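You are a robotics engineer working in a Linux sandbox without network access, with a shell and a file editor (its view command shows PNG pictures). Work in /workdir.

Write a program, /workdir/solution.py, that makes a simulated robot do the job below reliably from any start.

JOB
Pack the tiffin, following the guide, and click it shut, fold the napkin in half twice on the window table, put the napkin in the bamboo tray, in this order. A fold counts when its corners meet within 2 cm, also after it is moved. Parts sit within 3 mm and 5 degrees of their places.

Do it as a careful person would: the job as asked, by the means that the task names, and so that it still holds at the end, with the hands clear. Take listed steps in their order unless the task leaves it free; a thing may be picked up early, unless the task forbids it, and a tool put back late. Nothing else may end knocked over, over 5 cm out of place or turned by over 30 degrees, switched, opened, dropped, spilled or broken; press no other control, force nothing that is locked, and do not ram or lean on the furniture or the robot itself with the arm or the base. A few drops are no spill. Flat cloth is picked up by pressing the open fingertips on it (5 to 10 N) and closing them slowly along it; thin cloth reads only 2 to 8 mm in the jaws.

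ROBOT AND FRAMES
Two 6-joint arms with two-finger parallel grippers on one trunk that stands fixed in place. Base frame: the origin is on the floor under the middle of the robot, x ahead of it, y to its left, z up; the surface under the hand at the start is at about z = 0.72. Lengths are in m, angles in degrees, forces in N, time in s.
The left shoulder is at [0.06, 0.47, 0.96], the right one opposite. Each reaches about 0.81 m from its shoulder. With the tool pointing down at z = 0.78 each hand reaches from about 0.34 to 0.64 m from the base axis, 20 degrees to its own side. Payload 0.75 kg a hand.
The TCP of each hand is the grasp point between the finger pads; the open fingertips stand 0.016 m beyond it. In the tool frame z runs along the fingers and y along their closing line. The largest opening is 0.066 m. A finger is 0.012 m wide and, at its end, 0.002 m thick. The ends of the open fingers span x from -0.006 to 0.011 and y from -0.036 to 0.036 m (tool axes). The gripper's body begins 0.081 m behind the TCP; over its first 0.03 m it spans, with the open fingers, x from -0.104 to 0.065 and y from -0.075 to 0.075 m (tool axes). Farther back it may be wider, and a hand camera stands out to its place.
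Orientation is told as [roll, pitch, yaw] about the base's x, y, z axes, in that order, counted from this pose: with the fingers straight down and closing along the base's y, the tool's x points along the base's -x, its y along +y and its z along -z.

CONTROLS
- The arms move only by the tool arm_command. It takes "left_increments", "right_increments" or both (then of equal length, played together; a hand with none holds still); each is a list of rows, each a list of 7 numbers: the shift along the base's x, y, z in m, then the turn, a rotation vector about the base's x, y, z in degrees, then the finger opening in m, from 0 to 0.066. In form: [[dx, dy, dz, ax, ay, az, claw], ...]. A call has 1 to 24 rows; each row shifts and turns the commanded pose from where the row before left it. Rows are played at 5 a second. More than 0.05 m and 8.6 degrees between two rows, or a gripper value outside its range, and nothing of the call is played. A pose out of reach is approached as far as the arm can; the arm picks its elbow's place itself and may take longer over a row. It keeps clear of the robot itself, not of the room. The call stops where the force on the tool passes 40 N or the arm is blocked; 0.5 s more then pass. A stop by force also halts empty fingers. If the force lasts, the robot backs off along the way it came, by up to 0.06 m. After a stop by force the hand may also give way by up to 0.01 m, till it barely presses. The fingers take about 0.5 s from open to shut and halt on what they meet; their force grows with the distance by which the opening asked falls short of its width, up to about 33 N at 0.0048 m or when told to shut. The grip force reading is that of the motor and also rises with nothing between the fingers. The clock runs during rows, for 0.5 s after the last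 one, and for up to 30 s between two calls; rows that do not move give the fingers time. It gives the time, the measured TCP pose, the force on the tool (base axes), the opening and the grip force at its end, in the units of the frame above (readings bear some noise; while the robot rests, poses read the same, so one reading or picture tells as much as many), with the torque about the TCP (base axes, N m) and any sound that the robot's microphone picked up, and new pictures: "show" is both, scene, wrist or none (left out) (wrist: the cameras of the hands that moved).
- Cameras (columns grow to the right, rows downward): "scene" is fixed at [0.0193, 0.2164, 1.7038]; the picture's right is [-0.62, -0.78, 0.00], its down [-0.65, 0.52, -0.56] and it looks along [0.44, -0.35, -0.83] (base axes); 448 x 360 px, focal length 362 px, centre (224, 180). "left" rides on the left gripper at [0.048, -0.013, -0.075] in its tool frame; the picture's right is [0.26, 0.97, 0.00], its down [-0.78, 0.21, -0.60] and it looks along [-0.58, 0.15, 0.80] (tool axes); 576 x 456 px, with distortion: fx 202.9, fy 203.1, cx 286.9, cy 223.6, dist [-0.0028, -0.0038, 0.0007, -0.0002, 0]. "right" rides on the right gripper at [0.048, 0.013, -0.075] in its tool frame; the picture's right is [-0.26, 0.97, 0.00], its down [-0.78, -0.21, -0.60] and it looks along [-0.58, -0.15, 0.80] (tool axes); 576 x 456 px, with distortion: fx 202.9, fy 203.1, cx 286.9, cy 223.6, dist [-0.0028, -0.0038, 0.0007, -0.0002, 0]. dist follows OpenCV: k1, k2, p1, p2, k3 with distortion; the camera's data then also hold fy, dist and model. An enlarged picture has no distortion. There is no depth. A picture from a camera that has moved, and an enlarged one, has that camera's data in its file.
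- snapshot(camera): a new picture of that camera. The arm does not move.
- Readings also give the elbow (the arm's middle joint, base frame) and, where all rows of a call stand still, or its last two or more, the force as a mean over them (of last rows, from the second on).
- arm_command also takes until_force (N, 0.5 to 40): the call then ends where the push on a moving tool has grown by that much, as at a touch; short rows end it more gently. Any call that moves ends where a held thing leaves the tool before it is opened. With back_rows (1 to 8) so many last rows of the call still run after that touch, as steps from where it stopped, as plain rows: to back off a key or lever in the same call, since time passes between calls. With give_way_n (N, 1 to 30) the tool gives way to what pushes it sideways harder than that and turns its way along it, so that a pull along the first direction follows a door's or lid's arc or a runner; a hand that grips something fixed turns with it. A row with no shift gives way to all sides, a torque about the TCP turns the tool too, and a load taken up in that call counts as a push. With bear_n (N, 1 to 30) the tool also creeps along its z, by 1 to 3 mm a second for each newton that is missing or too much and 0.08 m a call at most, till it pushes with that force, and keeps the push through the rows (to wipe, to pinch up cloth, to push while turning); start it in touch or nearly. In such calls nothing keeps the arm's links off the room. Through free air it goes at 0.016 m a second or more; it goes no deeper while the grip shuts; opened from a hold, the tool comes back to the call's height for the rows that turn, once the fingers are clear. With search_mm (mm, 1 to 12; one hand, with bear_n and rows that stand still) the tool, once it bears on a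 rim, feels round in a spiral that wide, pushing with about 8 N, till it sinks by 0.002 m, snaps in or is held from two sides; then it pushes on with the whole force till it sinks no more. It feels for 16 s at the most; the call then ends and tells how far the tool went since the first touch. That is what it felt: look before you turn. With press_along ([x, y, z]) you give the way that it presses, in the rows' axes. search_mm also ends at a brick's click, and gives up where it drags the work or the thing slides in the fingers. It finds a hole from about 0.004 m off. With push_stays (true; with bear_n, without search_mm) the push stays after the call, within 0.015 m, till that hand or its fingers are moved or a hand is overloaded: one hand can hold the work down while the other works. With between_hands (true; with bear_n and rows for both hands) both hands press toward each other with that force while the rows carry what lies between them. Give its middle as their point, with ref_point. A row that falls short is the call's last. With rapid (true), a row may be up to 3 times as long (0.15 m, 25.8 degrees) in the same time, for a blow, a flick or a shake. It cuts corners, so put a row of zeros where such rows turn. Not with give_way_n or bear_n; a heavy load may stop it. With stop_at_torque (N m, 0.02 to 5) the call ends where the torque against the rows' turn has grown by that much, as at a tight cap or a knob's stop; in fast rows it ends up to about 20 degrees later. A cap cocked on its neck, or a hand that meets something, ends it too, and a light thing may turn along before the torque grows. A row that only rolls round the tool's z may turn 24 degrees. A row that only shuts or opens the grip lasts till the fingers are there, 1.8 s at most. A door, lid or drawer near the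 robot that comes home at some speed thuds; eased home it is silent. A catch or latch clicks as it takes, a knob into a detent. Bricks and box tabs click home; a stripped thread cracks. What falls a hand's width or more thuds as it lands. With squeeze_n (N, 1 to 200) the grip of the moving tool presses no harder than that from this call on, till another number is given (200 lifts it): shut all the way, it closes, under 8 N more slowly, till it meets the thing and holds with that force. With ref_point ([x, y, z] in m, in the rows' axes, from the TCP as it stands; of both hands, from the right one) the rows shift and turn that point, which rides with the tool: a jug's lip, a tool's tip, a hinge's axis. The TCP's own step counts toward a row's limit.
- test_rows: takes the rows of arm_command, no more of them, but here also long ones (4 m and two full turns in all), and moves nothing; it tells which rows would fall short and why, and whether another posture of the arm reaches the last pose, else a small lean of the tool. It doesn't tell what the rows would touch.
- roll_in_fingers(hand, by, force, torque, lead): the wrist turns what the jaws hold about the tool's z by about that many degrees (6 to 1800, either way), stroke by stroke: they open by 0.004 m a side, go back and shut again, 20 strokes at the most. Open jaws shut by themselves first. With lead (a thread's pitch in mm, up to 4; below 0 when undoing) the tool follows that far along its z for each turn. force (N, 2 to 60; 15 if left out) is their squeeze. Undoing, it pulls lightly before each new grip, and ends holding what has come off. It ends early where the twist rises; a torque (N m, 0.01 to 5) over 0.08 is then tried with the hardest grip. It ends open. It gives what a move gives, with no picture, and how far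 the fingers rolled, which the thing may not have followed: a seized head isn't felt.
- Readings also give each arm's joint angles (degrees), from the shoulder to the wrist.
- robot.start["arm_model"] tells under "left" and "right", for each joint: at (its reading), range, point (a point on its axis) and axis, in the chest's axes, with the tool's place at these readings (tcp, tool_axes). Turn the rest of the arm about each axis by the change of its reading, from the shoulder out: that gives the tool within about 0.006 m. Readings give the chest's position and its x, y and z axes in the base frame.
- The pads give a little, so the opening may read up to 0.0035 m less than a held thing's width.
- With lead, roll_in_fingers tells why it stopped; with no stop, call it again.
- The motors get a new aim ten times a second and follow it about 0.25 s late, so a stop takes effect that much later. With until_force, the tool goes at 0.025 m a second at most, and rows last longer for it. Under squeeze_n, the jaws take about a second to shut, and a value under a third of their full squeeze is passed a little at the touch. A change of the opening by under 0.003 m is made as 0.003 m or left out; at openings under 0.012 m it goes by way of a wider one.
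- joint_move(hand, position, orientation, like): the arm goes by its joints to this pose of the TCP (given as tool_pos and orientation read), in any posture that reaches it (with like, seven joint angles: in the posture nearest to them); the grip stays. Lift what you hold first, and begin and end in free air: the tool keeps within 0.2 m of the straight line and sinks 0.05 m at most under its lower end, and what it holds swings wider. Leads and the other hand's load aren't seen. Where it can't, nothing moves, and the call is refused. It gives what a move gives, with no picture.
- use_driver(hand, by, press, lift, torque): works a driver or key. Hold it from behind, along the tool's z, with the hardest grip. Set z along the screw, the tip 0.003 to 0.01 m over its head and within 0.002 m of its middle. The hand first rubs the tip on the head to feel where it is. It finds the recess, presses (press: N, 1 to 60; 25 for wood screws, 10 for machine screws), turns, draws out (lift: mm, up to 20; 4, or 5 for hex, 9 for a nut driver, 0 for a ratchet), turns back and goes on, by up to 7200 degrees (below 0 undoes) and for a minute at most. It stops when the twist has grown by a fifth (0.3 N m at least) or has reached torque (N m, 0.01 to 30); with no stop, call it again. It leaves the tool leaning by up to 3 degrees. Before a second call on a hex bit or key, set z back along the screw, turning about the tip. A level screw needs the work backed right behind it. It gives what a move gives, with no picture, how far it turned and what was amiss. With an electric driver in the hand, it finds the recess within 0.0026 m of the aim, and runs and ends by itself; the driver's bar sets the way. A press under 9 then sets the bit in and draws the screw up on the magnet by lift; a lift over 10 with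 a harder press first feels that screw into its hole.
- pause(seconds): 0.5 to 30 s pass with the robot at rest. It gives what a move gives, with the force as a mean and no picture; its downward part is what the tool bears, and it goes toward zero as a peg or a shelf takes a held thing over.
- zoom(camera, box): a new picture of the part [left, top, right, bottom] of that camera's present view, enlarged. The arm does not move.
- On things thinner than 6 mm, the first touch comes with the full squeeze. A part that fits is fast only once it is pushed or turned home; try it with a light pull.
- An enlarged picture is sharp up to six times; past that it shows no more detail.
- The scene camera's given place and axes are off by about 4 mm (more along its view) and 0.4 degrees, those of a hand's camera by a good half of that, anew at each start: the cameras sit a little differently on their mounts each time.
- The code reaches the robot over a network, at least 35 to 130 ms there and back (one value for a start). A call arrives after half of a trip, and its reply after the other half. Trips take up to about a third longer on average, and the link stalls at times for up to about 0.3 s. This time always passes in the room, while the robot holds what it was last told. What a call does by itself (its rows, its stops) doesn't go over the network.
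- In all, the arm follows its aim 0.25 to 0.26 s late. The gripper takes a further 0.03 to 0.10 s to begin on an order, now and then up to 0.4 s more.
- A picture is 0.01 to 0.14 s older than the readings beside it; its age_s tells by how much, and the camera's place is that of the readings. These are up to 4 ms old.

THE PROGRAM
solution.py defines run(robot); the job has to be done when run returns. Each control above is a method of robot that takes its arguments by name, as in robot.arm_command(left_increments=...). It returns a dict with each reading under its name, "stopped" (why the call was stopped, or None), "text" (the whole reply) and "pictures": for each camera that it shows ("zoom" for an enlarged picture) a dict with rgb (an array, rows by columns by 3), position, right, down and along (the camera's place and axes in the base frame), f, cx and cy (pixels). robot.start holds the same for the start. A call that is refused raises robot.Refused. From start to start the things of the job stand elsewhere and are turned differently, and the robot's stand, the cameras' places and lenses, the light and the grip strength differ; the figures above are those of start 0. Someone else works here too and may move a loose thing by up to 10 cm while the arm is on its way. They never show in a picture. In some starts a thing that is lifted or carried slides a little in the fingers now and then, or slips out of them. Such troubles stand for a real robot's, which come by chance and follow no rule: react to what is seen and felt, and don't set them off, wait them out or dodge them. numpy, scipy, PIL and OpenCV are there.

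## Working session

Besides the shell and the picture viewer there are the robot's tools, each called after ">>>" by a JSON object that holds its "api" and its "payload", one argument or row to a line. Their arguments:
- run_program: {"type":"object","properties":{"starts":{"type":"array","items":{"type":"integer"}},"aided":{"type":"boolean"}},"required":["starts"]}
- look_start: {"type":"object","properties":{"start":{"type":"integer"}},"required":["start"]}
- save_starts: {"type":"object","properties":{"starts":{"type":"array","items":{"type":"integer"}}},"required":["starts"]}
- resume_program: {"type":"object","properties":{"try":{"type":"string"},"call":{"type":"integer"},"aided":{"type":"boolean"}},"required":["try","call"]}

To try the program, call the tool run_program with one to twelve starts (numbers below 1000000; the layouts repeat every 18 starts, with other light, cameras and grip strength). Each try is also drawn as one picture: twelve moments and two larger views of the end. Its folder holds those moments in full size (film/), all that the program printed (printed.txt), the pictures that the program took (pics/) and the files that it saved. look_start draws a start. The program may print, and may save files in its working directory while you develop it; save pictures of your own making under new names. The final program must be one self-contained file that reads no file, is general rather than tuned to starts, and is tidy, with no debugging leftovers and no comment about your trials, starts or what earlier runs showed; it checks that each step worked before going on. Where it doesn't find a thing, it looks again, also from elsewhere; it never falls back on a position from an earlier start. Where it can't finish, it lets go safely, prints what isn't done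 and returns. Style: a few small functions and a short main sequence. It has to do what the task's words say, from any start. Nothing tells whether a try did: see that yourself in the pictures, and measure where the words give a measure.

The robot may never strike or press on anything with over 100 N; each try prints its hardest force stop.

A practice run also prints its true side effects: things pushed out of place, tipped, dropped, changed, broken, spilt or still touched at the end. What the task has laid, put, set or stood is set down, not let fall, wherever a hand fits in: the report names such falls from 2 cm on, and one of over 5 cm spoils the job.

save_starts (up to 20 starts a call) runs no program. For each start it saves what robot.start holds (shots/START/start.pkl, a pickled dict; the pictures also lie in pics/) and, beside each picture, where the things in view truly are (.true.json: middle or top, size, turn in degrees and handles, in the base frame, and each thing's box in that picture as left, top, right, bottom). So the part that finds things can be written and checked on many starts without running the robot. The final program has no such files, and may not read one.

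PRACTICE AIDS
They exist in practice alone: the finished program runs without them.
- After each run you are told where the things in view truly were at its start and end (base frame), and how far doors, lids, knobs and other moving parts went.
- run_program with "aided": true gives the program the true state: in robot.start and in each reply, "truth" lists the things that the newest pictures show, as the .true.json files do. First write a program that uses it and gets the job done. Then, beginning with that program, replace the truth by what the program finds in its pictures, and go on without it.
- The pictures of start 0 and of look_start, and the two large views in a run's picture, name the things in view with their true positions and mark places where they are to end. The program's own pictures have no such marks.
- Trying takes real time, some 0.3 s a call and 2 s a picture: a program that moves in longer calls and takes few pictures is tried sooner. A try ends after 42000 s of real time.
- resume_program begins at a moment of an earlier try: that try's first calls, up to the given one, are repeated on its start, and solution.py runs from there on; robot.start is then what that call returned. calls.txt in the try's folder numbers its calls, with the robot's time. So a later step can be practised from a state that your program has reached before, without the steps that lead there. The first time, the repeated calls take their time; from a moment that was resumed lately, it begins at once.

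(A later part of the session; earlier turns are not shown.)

View /workdir/runs/193_start228/film.png

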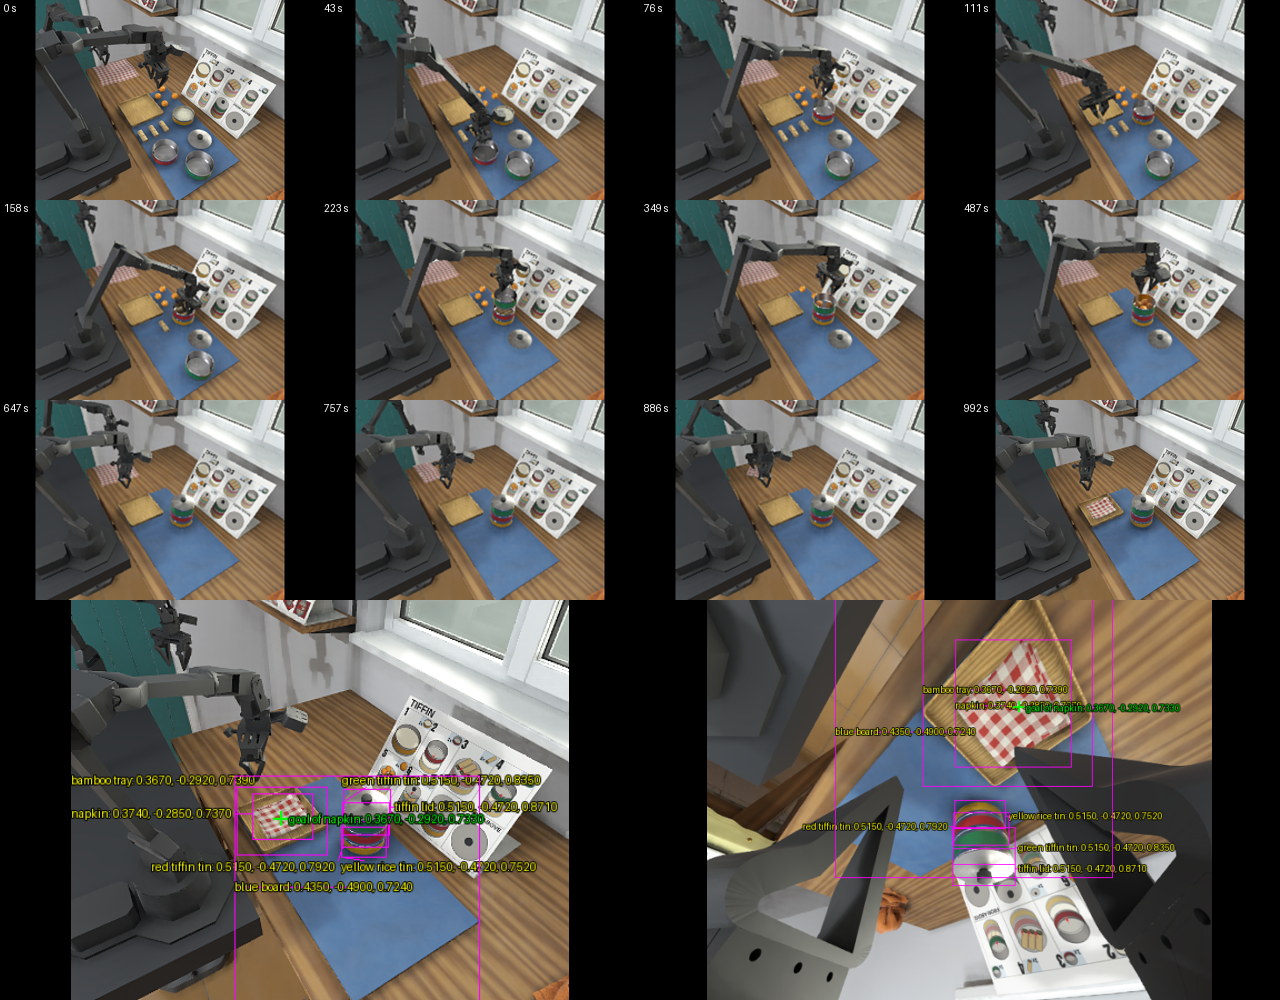

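```bash
cd /workdir && cat food.py off.py; head -c 6000 runs/193_start230/calls.txt; ls runs/193_start230
```

```text
exec(open('off.py').read())
import sys
from multiprocessing import Pool
def DEBUG(*a): pass
def one(folder):
    bench,V=final_bench(folder); y=bench.search('yellow tin',V,bench.board[:2]+[.02,.05],(.29,.45),[])[0]
    _,W=final_views(folder,slice(7,200),A=bench.arm); out=[]; ims=[]; Rm=turn(bench.board[2]*UP)
    for tk,z,kind,slots in (('red tin',.815,'roti',ROTI_SLOTS),('green tin',.861,'laddoo',LADDOO_SLOTS)):
        best=None
        for v in W:
            tip=v.from_tool(TIP)
            if abs(tip[2]-z-.055)<.004 and gap(tip,y.pos)<.16:
                ts=bench.search(tk,[v],tip,.05,[],z-SHAPES[tk].height) or [Thing(tk,at(tip,z)).fit([v],reach=.01)]; t=ts[0]; t.fit_rim(v)
                fs=[Thing(kind,t.pos+Rm@at(s,SHAPES[kind].height+FLOOR-t.shape.height),bench.board[2]).fit([v],reach=.004) for s in slots]
                if sum(f.support>.35 for f in fs)>=(2 if kind=='roti' else 4): best=v,t,fs
        if best is None: out.append(kind+' ?'); ims.append(np.zeros((200,200,3),np.uint8)); continue
        v,t,fs=best
        out.append(' '.join(str(np.int32(np.round(1e3*((f.pos-t.pos)@Rm)[:2])).tolist()).replace(' ','')+('y%d'%np.degrees(wrap(f.yaw-bench.board[2],np.pi)) if kind=='roti' else '')+'?'*int(f.support<.3) for f in fs))
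        ims.append(cv2.resize(ortho(v,t.pos,.062,z=z-.01,cell=.0006),(200,200)))
    im=np.vstack(ims); cv2.putText(im,folder[-3:],(3,14),0,.5,(255,0,0),2)
    return folder[-3:]+' '+' | '.join(out),im
with Pool(2) as p: R=p.map(one,sorted(glob.glob('runs/%s_start*'%sys.argv[1])),1)
for r,_ in R: print(r)
ims=[im for _,im in R]; n=(len(ims)+1)//2; ims.append(0*ims[0])
cv2.imwrite('a.png',np.vstack([np.hstack(ims[:n]),np.hstack(ims[n:2*n])])[...,::-1])
import pickle, numpy as np, cv2
exec(open('lib.py').read()); exec(open('t_common.py').read())
from mont import mont
class FakeRobot:
    def __init__(s,start): s.start=start
def load(f,start=0,sel=slice(0,70)):
    st=pickle.load(open(f,'rb')); s0=pickle.load(open(f'shots/{start%18}/start.pkl','rb')); s0['arm_model']=st['model']
    d=Dev(FakeRobot(s0),f); d.views=[]
    for e in st['log'][sel]:
        A=d.R if e['side']=='right' else d.L; A.q=e['q']; A.width=e['width']; v=View(e['pic'],A); v.tag=e['tag']; v.truth=e['truth']; d.views.append(v)
    return d
def draw(v,pts,col=(0,255,0),im=None,r=2):
    im=np.uint8(np.clip(v.rgb,0,255)).copy() if im is None else im
    for p in v.project(np.array(pts,float).reshape(-1,3)):
        if abs(p).max()<2000: cv2.circle(im,tuple(np.int32(p*16)),r*16,col,1,cv2.LINE_AA,4)
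    return im
def ortho(v,c,half,z=0.721,cell=0.0005,pts=()):
    P=Plan(c[:2],half,cell); im,seen=P.lay(v,v.rgb,z); im=np.uint8(np.clip(im,0,255)).copy()
    for p in pts:
        u=(np.array(p[:2])-P.xy[0,0])/cell; cv2.drawMarker(im,(int(round(u[1])),int(round(u[0]))),(0,255,0),cv2.MARKER_CROSS,9,1)
    return im[::-1,::-1].copy()
def showcloth(v,c,half=.16,pts=()):
    C=Cloth([v],c,half); im=ortho(v,c,half,z=.722,cell=.001)[::-1,::-1].copy()
    im[~C.mask]//=2
    for p in C.rim: u=np.int32(np.round((p-C.plan.xy[0,0])/.001)); im[u[0],u[1]]=(0,255,255)
    for p in pts:
        if p is not None: u=(p[:2]-C.plan.xy[0,0])/.001; cv2.circle(im,(int(round(u[1])),int(round(u[0]))),3,(0,0,255),-1)
    return im[::-1,::-1].copy()
import json,glob
def final_views(folder,sel=slice(1,12),side='right',A=None):
    s0=pickle.load(open('shots/0/start.pkl','rb')); B=Arm(FakeRobot(s0),side); seat=View(s0['pictures'][side],B).seat; A=A or B; V=[]
    ws=[v[-1] for v in BOARD_VIEWS]
    for k,f in list(enumerate(sorted(glob.glob(folder+'/pics/*_%s.json'%side),key=lambda f:int(f.split('/')[-1].split('_')[0]))))[sel]:
        j=json.load(open(f)); j['rgb']=cv2.imread(f[:-4]+'png')[...,::-1].copy()
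        rot=Rotation.from_matrix(np.transpose([j[k] for k in('right','down','along')])).as_matrix()@seat[1].T
        o=A.offsets; A.offsets=0*o; A.q=A.posture(np.array(j['position'])-rot@seat[0],rot,-1); A.offsets=o; A.width=ws[k-1] if 0<k<7 and side=='right' else OPEN
        if A.q is None: continue
        v=View(j,A); v.tag=f.split('/')[-1][:-5]; V.append(v)
    return A,V
def final_bench(folder):
    f=sorted(glob.glob(folder+'/pics/*_scene.json'))[1]; j=json.load(open(f)); j['rgb']=cv2.imread(f[:-4]+'png')[...,::-1].copy()
    A,V=final_views(folder,slice(1,7)); return Bench(A,calibrate(V,find_board([View(j)]))),V
1 3.0 s arm_command
2 3.1 s snapshot
3 5.5 s arm_command
4 5.5 s snapshot
5 8.2 s arm_command
6 8.2 s snapshot
7 11.3 s arm_command
8 11.4 s snapshot
9 13.8 s arm_command
10 13.9 s snapshot
11 19.5 s arm_command
12 20.6 s arm_command
13 20.6 s snapshot
14 24.1 s arm_command
15 24.1 s snapshot
16 30.7 s arm_command
17 31.5 s arm_command
18 32.3 s arm_command
19 33.1 s arm_command
20 33.9 s arm_command
21 34.6 s arm_command
22 34.7 s snapshot
23 37.8 s arm_command
24 38.6 s arm_command
25 39.4 s arm_command
26 39.4 s snapshot
27 40.5 s arm_command
28 41.5 s arm_command
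29 41.6 s snapshot
30 42.6 s arm_command
31 43.4 s arm_command
32 44.2 s arm_command
33 45.4 s arm_command
34 46.2 s arm_command
35 47.2 s arm_command
36 48.6 s arm_command
37 49.6 s arm_command
38 51.8 s arm_command
39 52.6 s arm_command
40 53.3 s arm_command
41 54.1 s arm_command
42 54.9 s arm_command
43 55.7 s arm_command
44 55.8 s snapshot
45 57.5 s arm_command
46 57.5 s snapshot
47 58.8 s arm_command
48 59.5 s arm_command
49 60.3 s arm_command
50 61.3 s arm_command
51 62.1 s arm_command
52 62.9 s arm_command
53 63.9 s arm_command
54 64.7 s arm_command
55 65.5 s arm_command
56 69.9 s arm_command
57 70.7 s arm_command
58 71.9 s arm_command
59 74.1 s arm_command
60 75.4 s arm_command
61 76.4 s arm_command
62 77.2 s arm_command
63 78.0 s arm_command
64 78.1 s snapshot
65 79.6 s arm_command
66 80.4 s arm_command
67 81.2 s arm_command
68 83.2 s arm_command
69 85.1 s arm_command
70 86.5 s arm_command
71 87.9 s arm_command
72 89.1 s arm_command
73 89.9 s arm_command
74 90.7 s arm_command
75 91.5 s arm_command
76 91.6 s snapshot
77 94.7 s arm_command
78 95.9 s arm_command
79 96.7 s arm_command
80 96.8 s snapshot
81 97.8 s arm_command
82 97.9 s snapshot
83 98.7 s arm_command
84 99.5 s arm_command
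85 100.4 s arm_command
86 101.6 s arm_command
87 102.5 s arm_command
88 103.9 s arm_command
89 105.5 s arm_command
90 106.9 s arm_command
91 110.3 s arm_command
92 111.1 s arm_command
93 111.8 s arm_command
94 112.6 s arm_command
95 113.5 s arm_command
96 113.6 s snapshot
97 115.7 s arm_command
98 116.5 s arm_command
99 117.3 s arm_command
100 118.1 s arm_command
101 118.8 s arm_command
102 119.8 s arm_command
103 120.6 s arm_command
104 121.5 s arm_command
105 122.9 s arm_command
106 123.7 s arm_command
107 124.5 s arm_command
108 125.3 s arm_command
109 126.1 s arm_command
110 126.9 s arm_command
111 127.8 s arm_command
112 129.0 s arm_command
113 131.2 s arm_command
114 132.2 s arm_command
115 133.0 s arm_command
116 133.8 s arm_command
117 133.8 s snapshot
118 136.0 s arm_command
119 137.2 s arm_command
120 137.9 s arm_command
121 138.0 s snapshot
122 139.1 s arm_command
123 139.8 s arm_command
124 140.6 s arm_command
125 140.7 s snapshot
126 141.6 s arm_command
127 142.3 s arm_command
128 143.5 s arm_command
129 144.4 s arm_command
130 145.2 s arm_command
131 147.6 s arm_command
132 149.0 s arm_command
133 150.4 s arm_command
134 152.6 s arm_command
135 153.4 s arm_command
136 154.2 s arm_command
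137 154.9 s arm_command
138 155.7 s arm_command
139 155.8 s snapshot
140 157.6 s arm_command
141 158.4 s arm_command
142 159.2 s arm_command
143 160.0 s arm_command
144 160.8 s arm_command
145 161.6 s arm_command
146 162.6 s arm_command
147 164.0 s arm_command
148 164.7 s arm_command
149 165.7 s arm_command
150 166.9 s arm_command
151 169.1 s arm_command
152 170.3 s arm_command
153 171.1 s arm_command
154 171.9 s arm_command
155 172.0 s snapshot
156 175.3 s arm_command
157 176.5 s arm_command
158 177.3 s arm_command
159 177.4 s snapshot
160 178.4 s arm_command
161 178.5 s snapshot
162 179.3 s arm_command
163 180.1 s arm_command
164 181.1 s arm_command
165 181.9 s arm_command
166 183.9 s arm_command
167 185.3 s arm_command
168 186.7 s arm_command
169 190.1 s arm_command
170 190.9 s arm_command
171 191.7 s arm_command
172 192.5 s arm_command
173 193.3 s arm_command
174 194.2 s arm_command
175 194.2 s snapshot
176 196.1 s arm_command
177 196.9 s arm_command
178 197.7 s arm_command
179 198.9 s arm_command
180 199.7 s arm_command
181 200.8 s arm_command
182 203.1 s arm_command
183 204.0 s arm_command
184 204.8 s arm_command
185 205.6 s arm_command
186 205.7 s snapshot
187 209.9 s arm_command
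188 210.7 s arm_command
189 211.5 s arm_command
190 211.6 s snapshot
191 212.6 s arm_command
192 212.7 s snapshot
193 213.7 s arm_command
194 214.5 s arm_command
195 215.7 s arm_command
196 216.5 s arm_command
197 217.7 s arm_command
198 219.1 s arm_command
199 220.3 s arm_command
200 222.5 s arm_command
201 223.3 s arm_command
202 224.1 s arm_command
203 224.9 s arm_command
204 225.7 s arm_command
205 226.4 s arm_command
206 226.5 s snapshot
207 228.6 s arm_command
208 228.7 s snapshot
209 229.7 s arm_command
210 230.5 s arm_command
211 231.3 s arm_command
212 232.3 s arm_command
213 233.1 s arm_command
214 233.9 s arm_command
215 234.9 s arm_command
216 237.3 s arm_command
217 239.5 s arm_command
218 240.8 s arm_command
219 242.4 s arm_command
220 243.2 s arm_command
221 243.3 s snapshot
222 244.8 s arm_command
223 245.5 s arm_command
224 246.3 s arm_command
225 248.3 s arm_command
226 250.5 s arm_command
227 252.5 s arm_command
228 253.9 s arm_command
229 255.3 s arm_command
230 256.5 s arm_command
231 257.3 s arm_command
232 257.4 s snapshot
233 261.9 s arm_command
234 263.2 s arm_command
235 264.0 s arm_command
236 264.8 s arm_command
237 264.9 s snapshot
238 265.9 s arm_command
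239 266.7 s arm_command
240 266.8 s snapshot
241 267.9 s arm_command
242 268.7 s arm_command
243 269.7 s arm_command
244 270.5 s arm_command
245 272.7 s arm_command
246 274.1 s arm_command
247 275.7 s arm_command
248 277.6 s arm_command
249 278.5 s arm_command
250 279.2 s arm_command
251 280.0 s arm_command
252 280.1 s snapshot
253 282.0 s arm_command
254 282.8 s arm_command
255 283.6 s arm_command
256 284.4 s arm_command
257 285.1 s arm_command
258 285.9 s arm_command
259 286.7 s arm_command
260 288.3 s arm_command
261 289.1 s arm_command
262 289.9 s arm_command
263 292.1 s armcalls.txt
film
film.png
pics
printed.txt
solution.py
```

View /workdir/runs/193_start230/film.png

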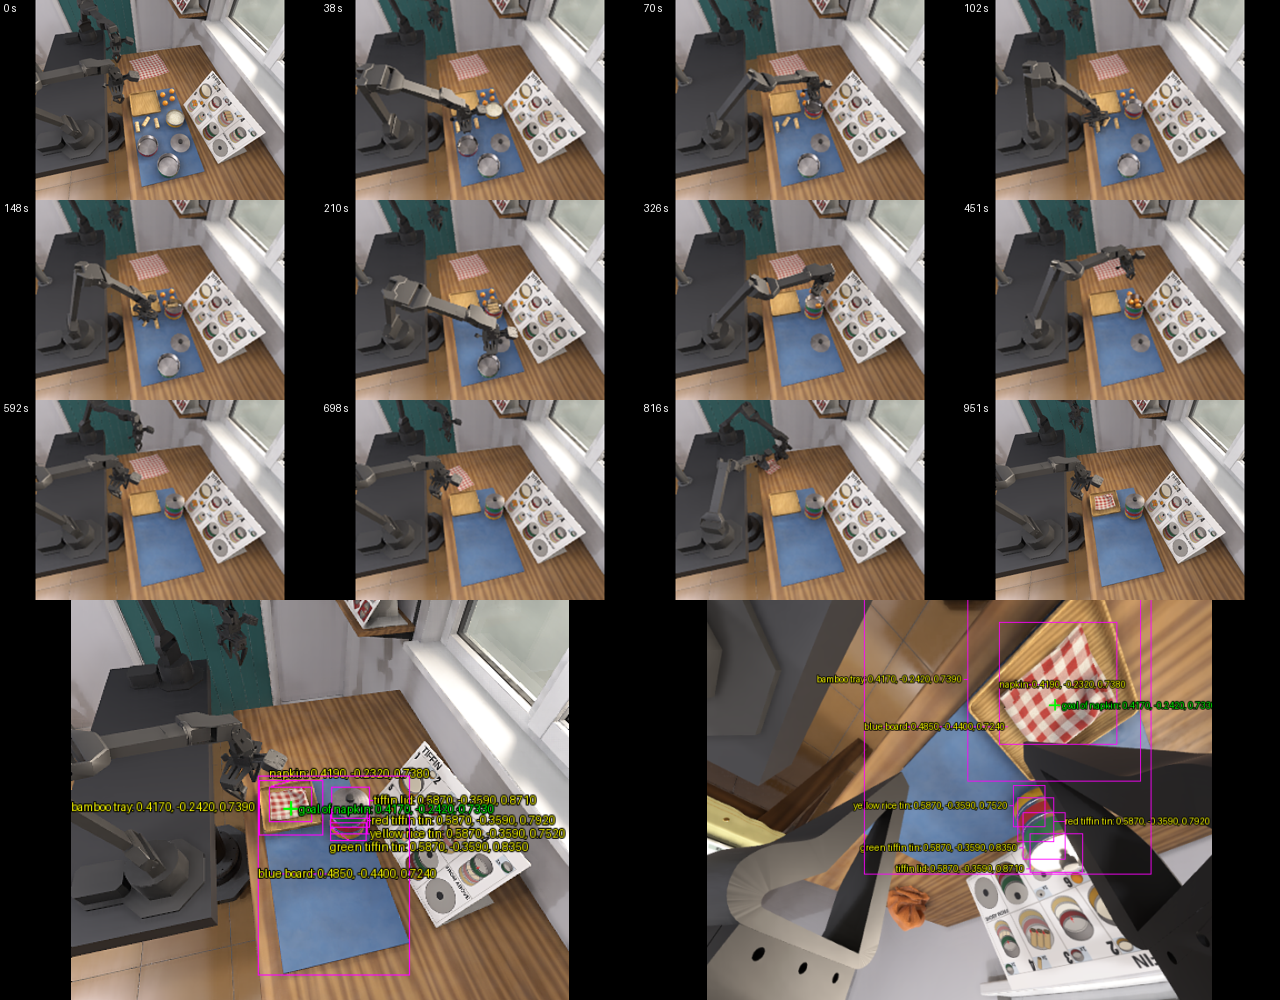

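```bash
cd /workdir && python3 - <<'E'
s=open('food.py').read()
s=s.replace("y=bench.search('yellow tin',V,bench.board[:2]+[.02,.05],(.29,.45),[])[0]","ys=bench.search('yellow tin',V,bench.board[:2]+[.02,.05],(.29,.45),[]); y=ys[0] if ys else Thing('yellow tin',at(bench.board[:2]+[.1,.05],.752)); ys or print(folder,'yellow not in first views')")
open('food.py','w').write(s)
E
./build.sh && OMP_NUM_THREADS=1 python3 food.py 193; ./final.sh; cmp solution.py old/final_193.py
```

```text
runs/193_start233 yellow not in first views
228 [-1,23]y0 [0,-23]y0 [0,-1]y0? | [20,-19] [-20,20] [20,18] [-18,-18]
229 [0,23]y0 [-1,-24]y0 [-1,-1]y0? | [20,-19] [-19,20] [19,18] [-19,-19]
230 [-1,23]y0 [1,-24]y0 [-2,0]y0? | [18,-21] [-20,19] [20,18] [-21,-19]
231 [0,24]y0 [-1,-24]y-1 [-1,-2]y0? | [19,-19] [-19,20] [20,20] [-18,-20]
232 [1,25]y0 [-1,-25]y-1 [-1,2]y0 | [20,-19] [-19,18] [20,20] [-19,-19]
233 roti ? | [20,-19] [-19,20] [21,21] [-20,-19]
234 [-1,23]y0 [0,-23]y0 [0,0]y0? | [19,-18] [-19,19] [19,19] [-20,-20]
235 [1,22]y0 [0,-24]y0 [0,-1]y0? | [19,-21] [-19,20] [19,18] [-17,-18]
236 [0,22]y0 [1,-24]y-1 [0,0]y1? | [20,-20] [-18,20] [21,19] [-19,-19]
243 [0,23]y-1 [-1,-24]y-1 [0,1]y0 | [20,-20] [-19,21] [20,20] [-19,-19]
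0
1865 solution.py
```

View /workdir/a.png

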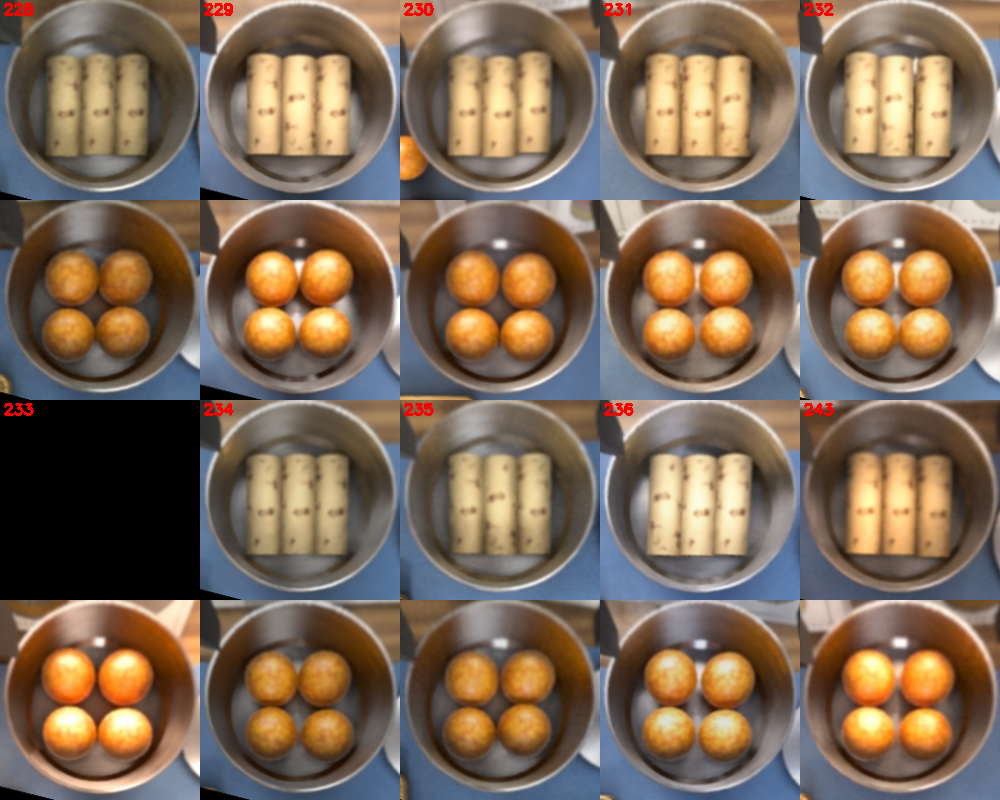

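```bash
cd /workdir && cat > an90.py <<'E'
exec(open('off.py').read())
def DEBUG(*a): pass
folder='runs/193_start233'
bench,V=final_bench(folder)
_,W=final_views(folder,slice(7,200),A=bench.arm)
ims=[np.uint8(np.clip(v.rgb,0,255)) for v in V+W[:3]]
Rm=turn(bench.board[2]*UP)
last=[]
for v in W:
    tip=v.from_tool(TIP)
    print(v.tag,np.round(tip,3))
    z=.815;tk='red tin';kind='roti'
    if abs(tip[2]-z-.055)<.008 and gap(tip,np.array([.535,-.464]))<.16:
        ts=bench.search(tk,[v],tip,.05,[],z-SHAPES[tk].height) or [Thing(tk,at(tip,z)).fit([v],reach=.01)]; t=ts[0]; t.fit_rim(v)
        fs=[Thing(kind,t.pos+Rm@at(s,SHAPES[kind].height+FLOOR-t.shape.height),bench.board[2]).fit([v],reach=.004) for s in ROTI_SLOTS]
        print('   ',[(np.round(1e3*((f.pos-t.pos)@Rm)[:2],1).tolist(),round(np.degrees(wrap(f.yaw-bench.board[2],np.pi)),1),round(f.support,2)) for f in fs]); last.append(v)
ims+=[np.uint8(np.clip(v.rgb,0,255)) for v in last[-3:]]
while len(ims)%4: ims.append(0*ims[0])
cv2.imwrite('a.png',cv2.resize(np.vstack([np.hstack(ims[i:i+4]) for i in range(0,len(ims),4)]),None,fx=.7,fy=.7,interpolation=cv2.INTER_AREA)[...,::-1])
E
./build.sh; OMP_NUM_THREADS=1 python3 an90.py; ./final.sh
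```

```text
022_right [ 0.517 -0.188  0.917]
024_right [ 0.436 -0.185  0.916]
027_right [ 0.529 -0.439  0.926]
029_right [ 0.352 -0.439  0.932]
032_right [ 0.464 -0.739  0.922]
037_right [ 0.538 -0.465  0.832]
042_right [ 0.343 -0.549  0.838]
045_right [ 0.343 -0.549  0.788]
058_right [ 0.535 -0.532  0.851]
061_right [ 0.542 -0.411  0.832]
081_right [ 0.538 -0.465  0.872]
    [([-0.9, 24.0], np.float64(-0.5), np.float64(0.0)), ([-0.0, -23.2], np.float64(0.0), np.float64(0.0)), ([0.0, 0.0], np.float64(0.0), np.float64(0.0))]
096_right [ 0.539 -0.467  0.873]
    [([0.0, 23.2], np.float64(0.0), np.float64(0.0)), ([-0.0, -23.2], np.float64(0.0), np.float64(0.0)), ([0.0, 0.0], np.float64(0.0), np.float64(0.0))]
101_right [ 0.296 -0.467  0.811]
103_right [ 0.295 -0.468  0.762]
115_right [ 0.533 -0.467  0.869]
    [([6.2, 26.4], np.float64(-0.4), np.float64(0.06)), ([-0.0, -23.2], np.float64(0.0), np.float64(0.0)), ([0.9, 1.5], np.float64(-0.4), np.float64(0.1))]
136_right [ 0.54  -0.464  0.872]
    [([-1.3, 25.4], np.float64(0.9), np.float64(0.85)), ([-0.0, -23.2], np.float64(0.0), np.float64(0.0)), ([-0.0, 0.5], np.float64(0.6), np.float64(0.07))]
140_right [ 0.534 -0.454  0.856]
146_right [ 0.535 -0.444  0.806]
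168_right [ 0.54  -0.466  0.872]
    [([0.7, 23.7], np.float64(-0.7), np.float64(0.8)), ([-0.0, -23.2], np.float64(0.0), np.float64(0.0)), ([-0.1, -1.1], np.float64(-1.1), np.float64(0.07))]
173_right [ 0.357 -0.467  0.812]
175_right [ 0.355 -0.468  0.763]
187_right [ 0.535 -0.464  0.87 ]
    [([2.0, 23.4], np.float64(-0.8), np.float64(0.79)), ([-0.0, -23.2], np.float64(0.0), np.float64(0.0)), ([-0.6, -1.4], np.float64(-0.8), np.float64(0.08))]
205_right [ 0.54  -0.464  0.874]
    [([1.0, 23.6], np.float64(-1.3), np.float64(0.9)), ([-0.7, -24.5], np.float64(-0.1), np.float64(0.88)), ([-2.1, -1.1], np.float64(-0.9), np.float64(0.13))]
210_right [ 0.417 -0.467  0.812]
212_right [ 0.415 -0.467  0.763]
225_right [ 0.536 -0.467  0.869]
    [([0.6, 24.0], np.float64(-0.8), np.float64(0.78)), ([-1.1, -23.8], np.float64(1.7), np.float64(0.29)), ([3.5, -0.7], np.float64(-0.5), np.float64(0.12))]
241_right [ 0.541 -0.466  0.872]
    [([0.9, 23.3], np.float64(-1.5), np.float64(0.43)), ([-0.8, -24.5], np.float64(-0.6), np.float64(0.27)), ([-0.9, 1.0], np.float64(-0.0), np.float64(0.19))]
247_right [ 0.438 -0.675  0.843]
251_right [ 0.438 -0.677  0.793]
262_right [ 0.534 -0.531  0.897]
264_right [ 0.549 -0.413  0.876]
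    [([1.4, 26.2], np.float64(3.2), np.float64(0.1)), ([-3.0, -23.0], np.float64(4.4), np.float64(0.15)), ([0.9, -1.9], np.float64(1.3), np.float64(0.12))]
279_right [ 0.54  -0.466  0.918]
288_right [ 0.54  -0.464  0.918]
295_right [ 0.496 -0.349  0.821]
299_right [ 0.497 -0.36   0.771]
310_right [ 0.535 -0.465  0.916]
326_right [ 0.54  -0.464  0.919]
330_right [ 0.493 -0.263  0.822]
333_right [ 0.501 -0.258  0.772]
342_right [ 0.527 -0.318  0.821]
345_right [ 0.531 -0.325  0.772]
357_right [ 0.533 -0.461  0.916]
373_right [ 0.541 -0.464  0.917]
378_right [ 0.563 -0.284  0.822]
383_right [ 0.571 -0.281  0.774]
395_right [ 0.536 -0.464  0.917]
411_right [ 0.54  -0.464  0.915]
415_right [ 0.569 -0.217  0.821]
418_right [ 0.577 -0.212  0.773]
434_right [ 0.576 -0.212  0.963]
440_right [ 0.571 -0.209  0.966]
445_right [ 0.564 -0.219  0.821]
448_right [ 0.57  -0.217  0.773]
464_right [ 0.536 -0.465  0.916]
481_right [ 0.541 -0.465  0.918]
487_right [ 0.522 -0.616  0.821]
489_right [ 0.52  -0.617  0.771]
505_right [ 0.554 -0.326  0.933]
507_right [ 0.535 -0.468  0.905]
529_right [ 0.541 -0.464  0.923]
539_right [0.358 0.001 0.882]
541_right [0.354 0.036 0.892]
566_right [ 0.359 -0.032  0.811]
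576_right [ 0.348 -0.033  0.722]
579_right [ 0.348 -0.033  0.722]
663_right [0.354 0.102 0.79 ]
764_right [ 0.346 -0.293  0.931]
776_right [ 0.376 -0.293  0.903]
0
1865 solution.py
```

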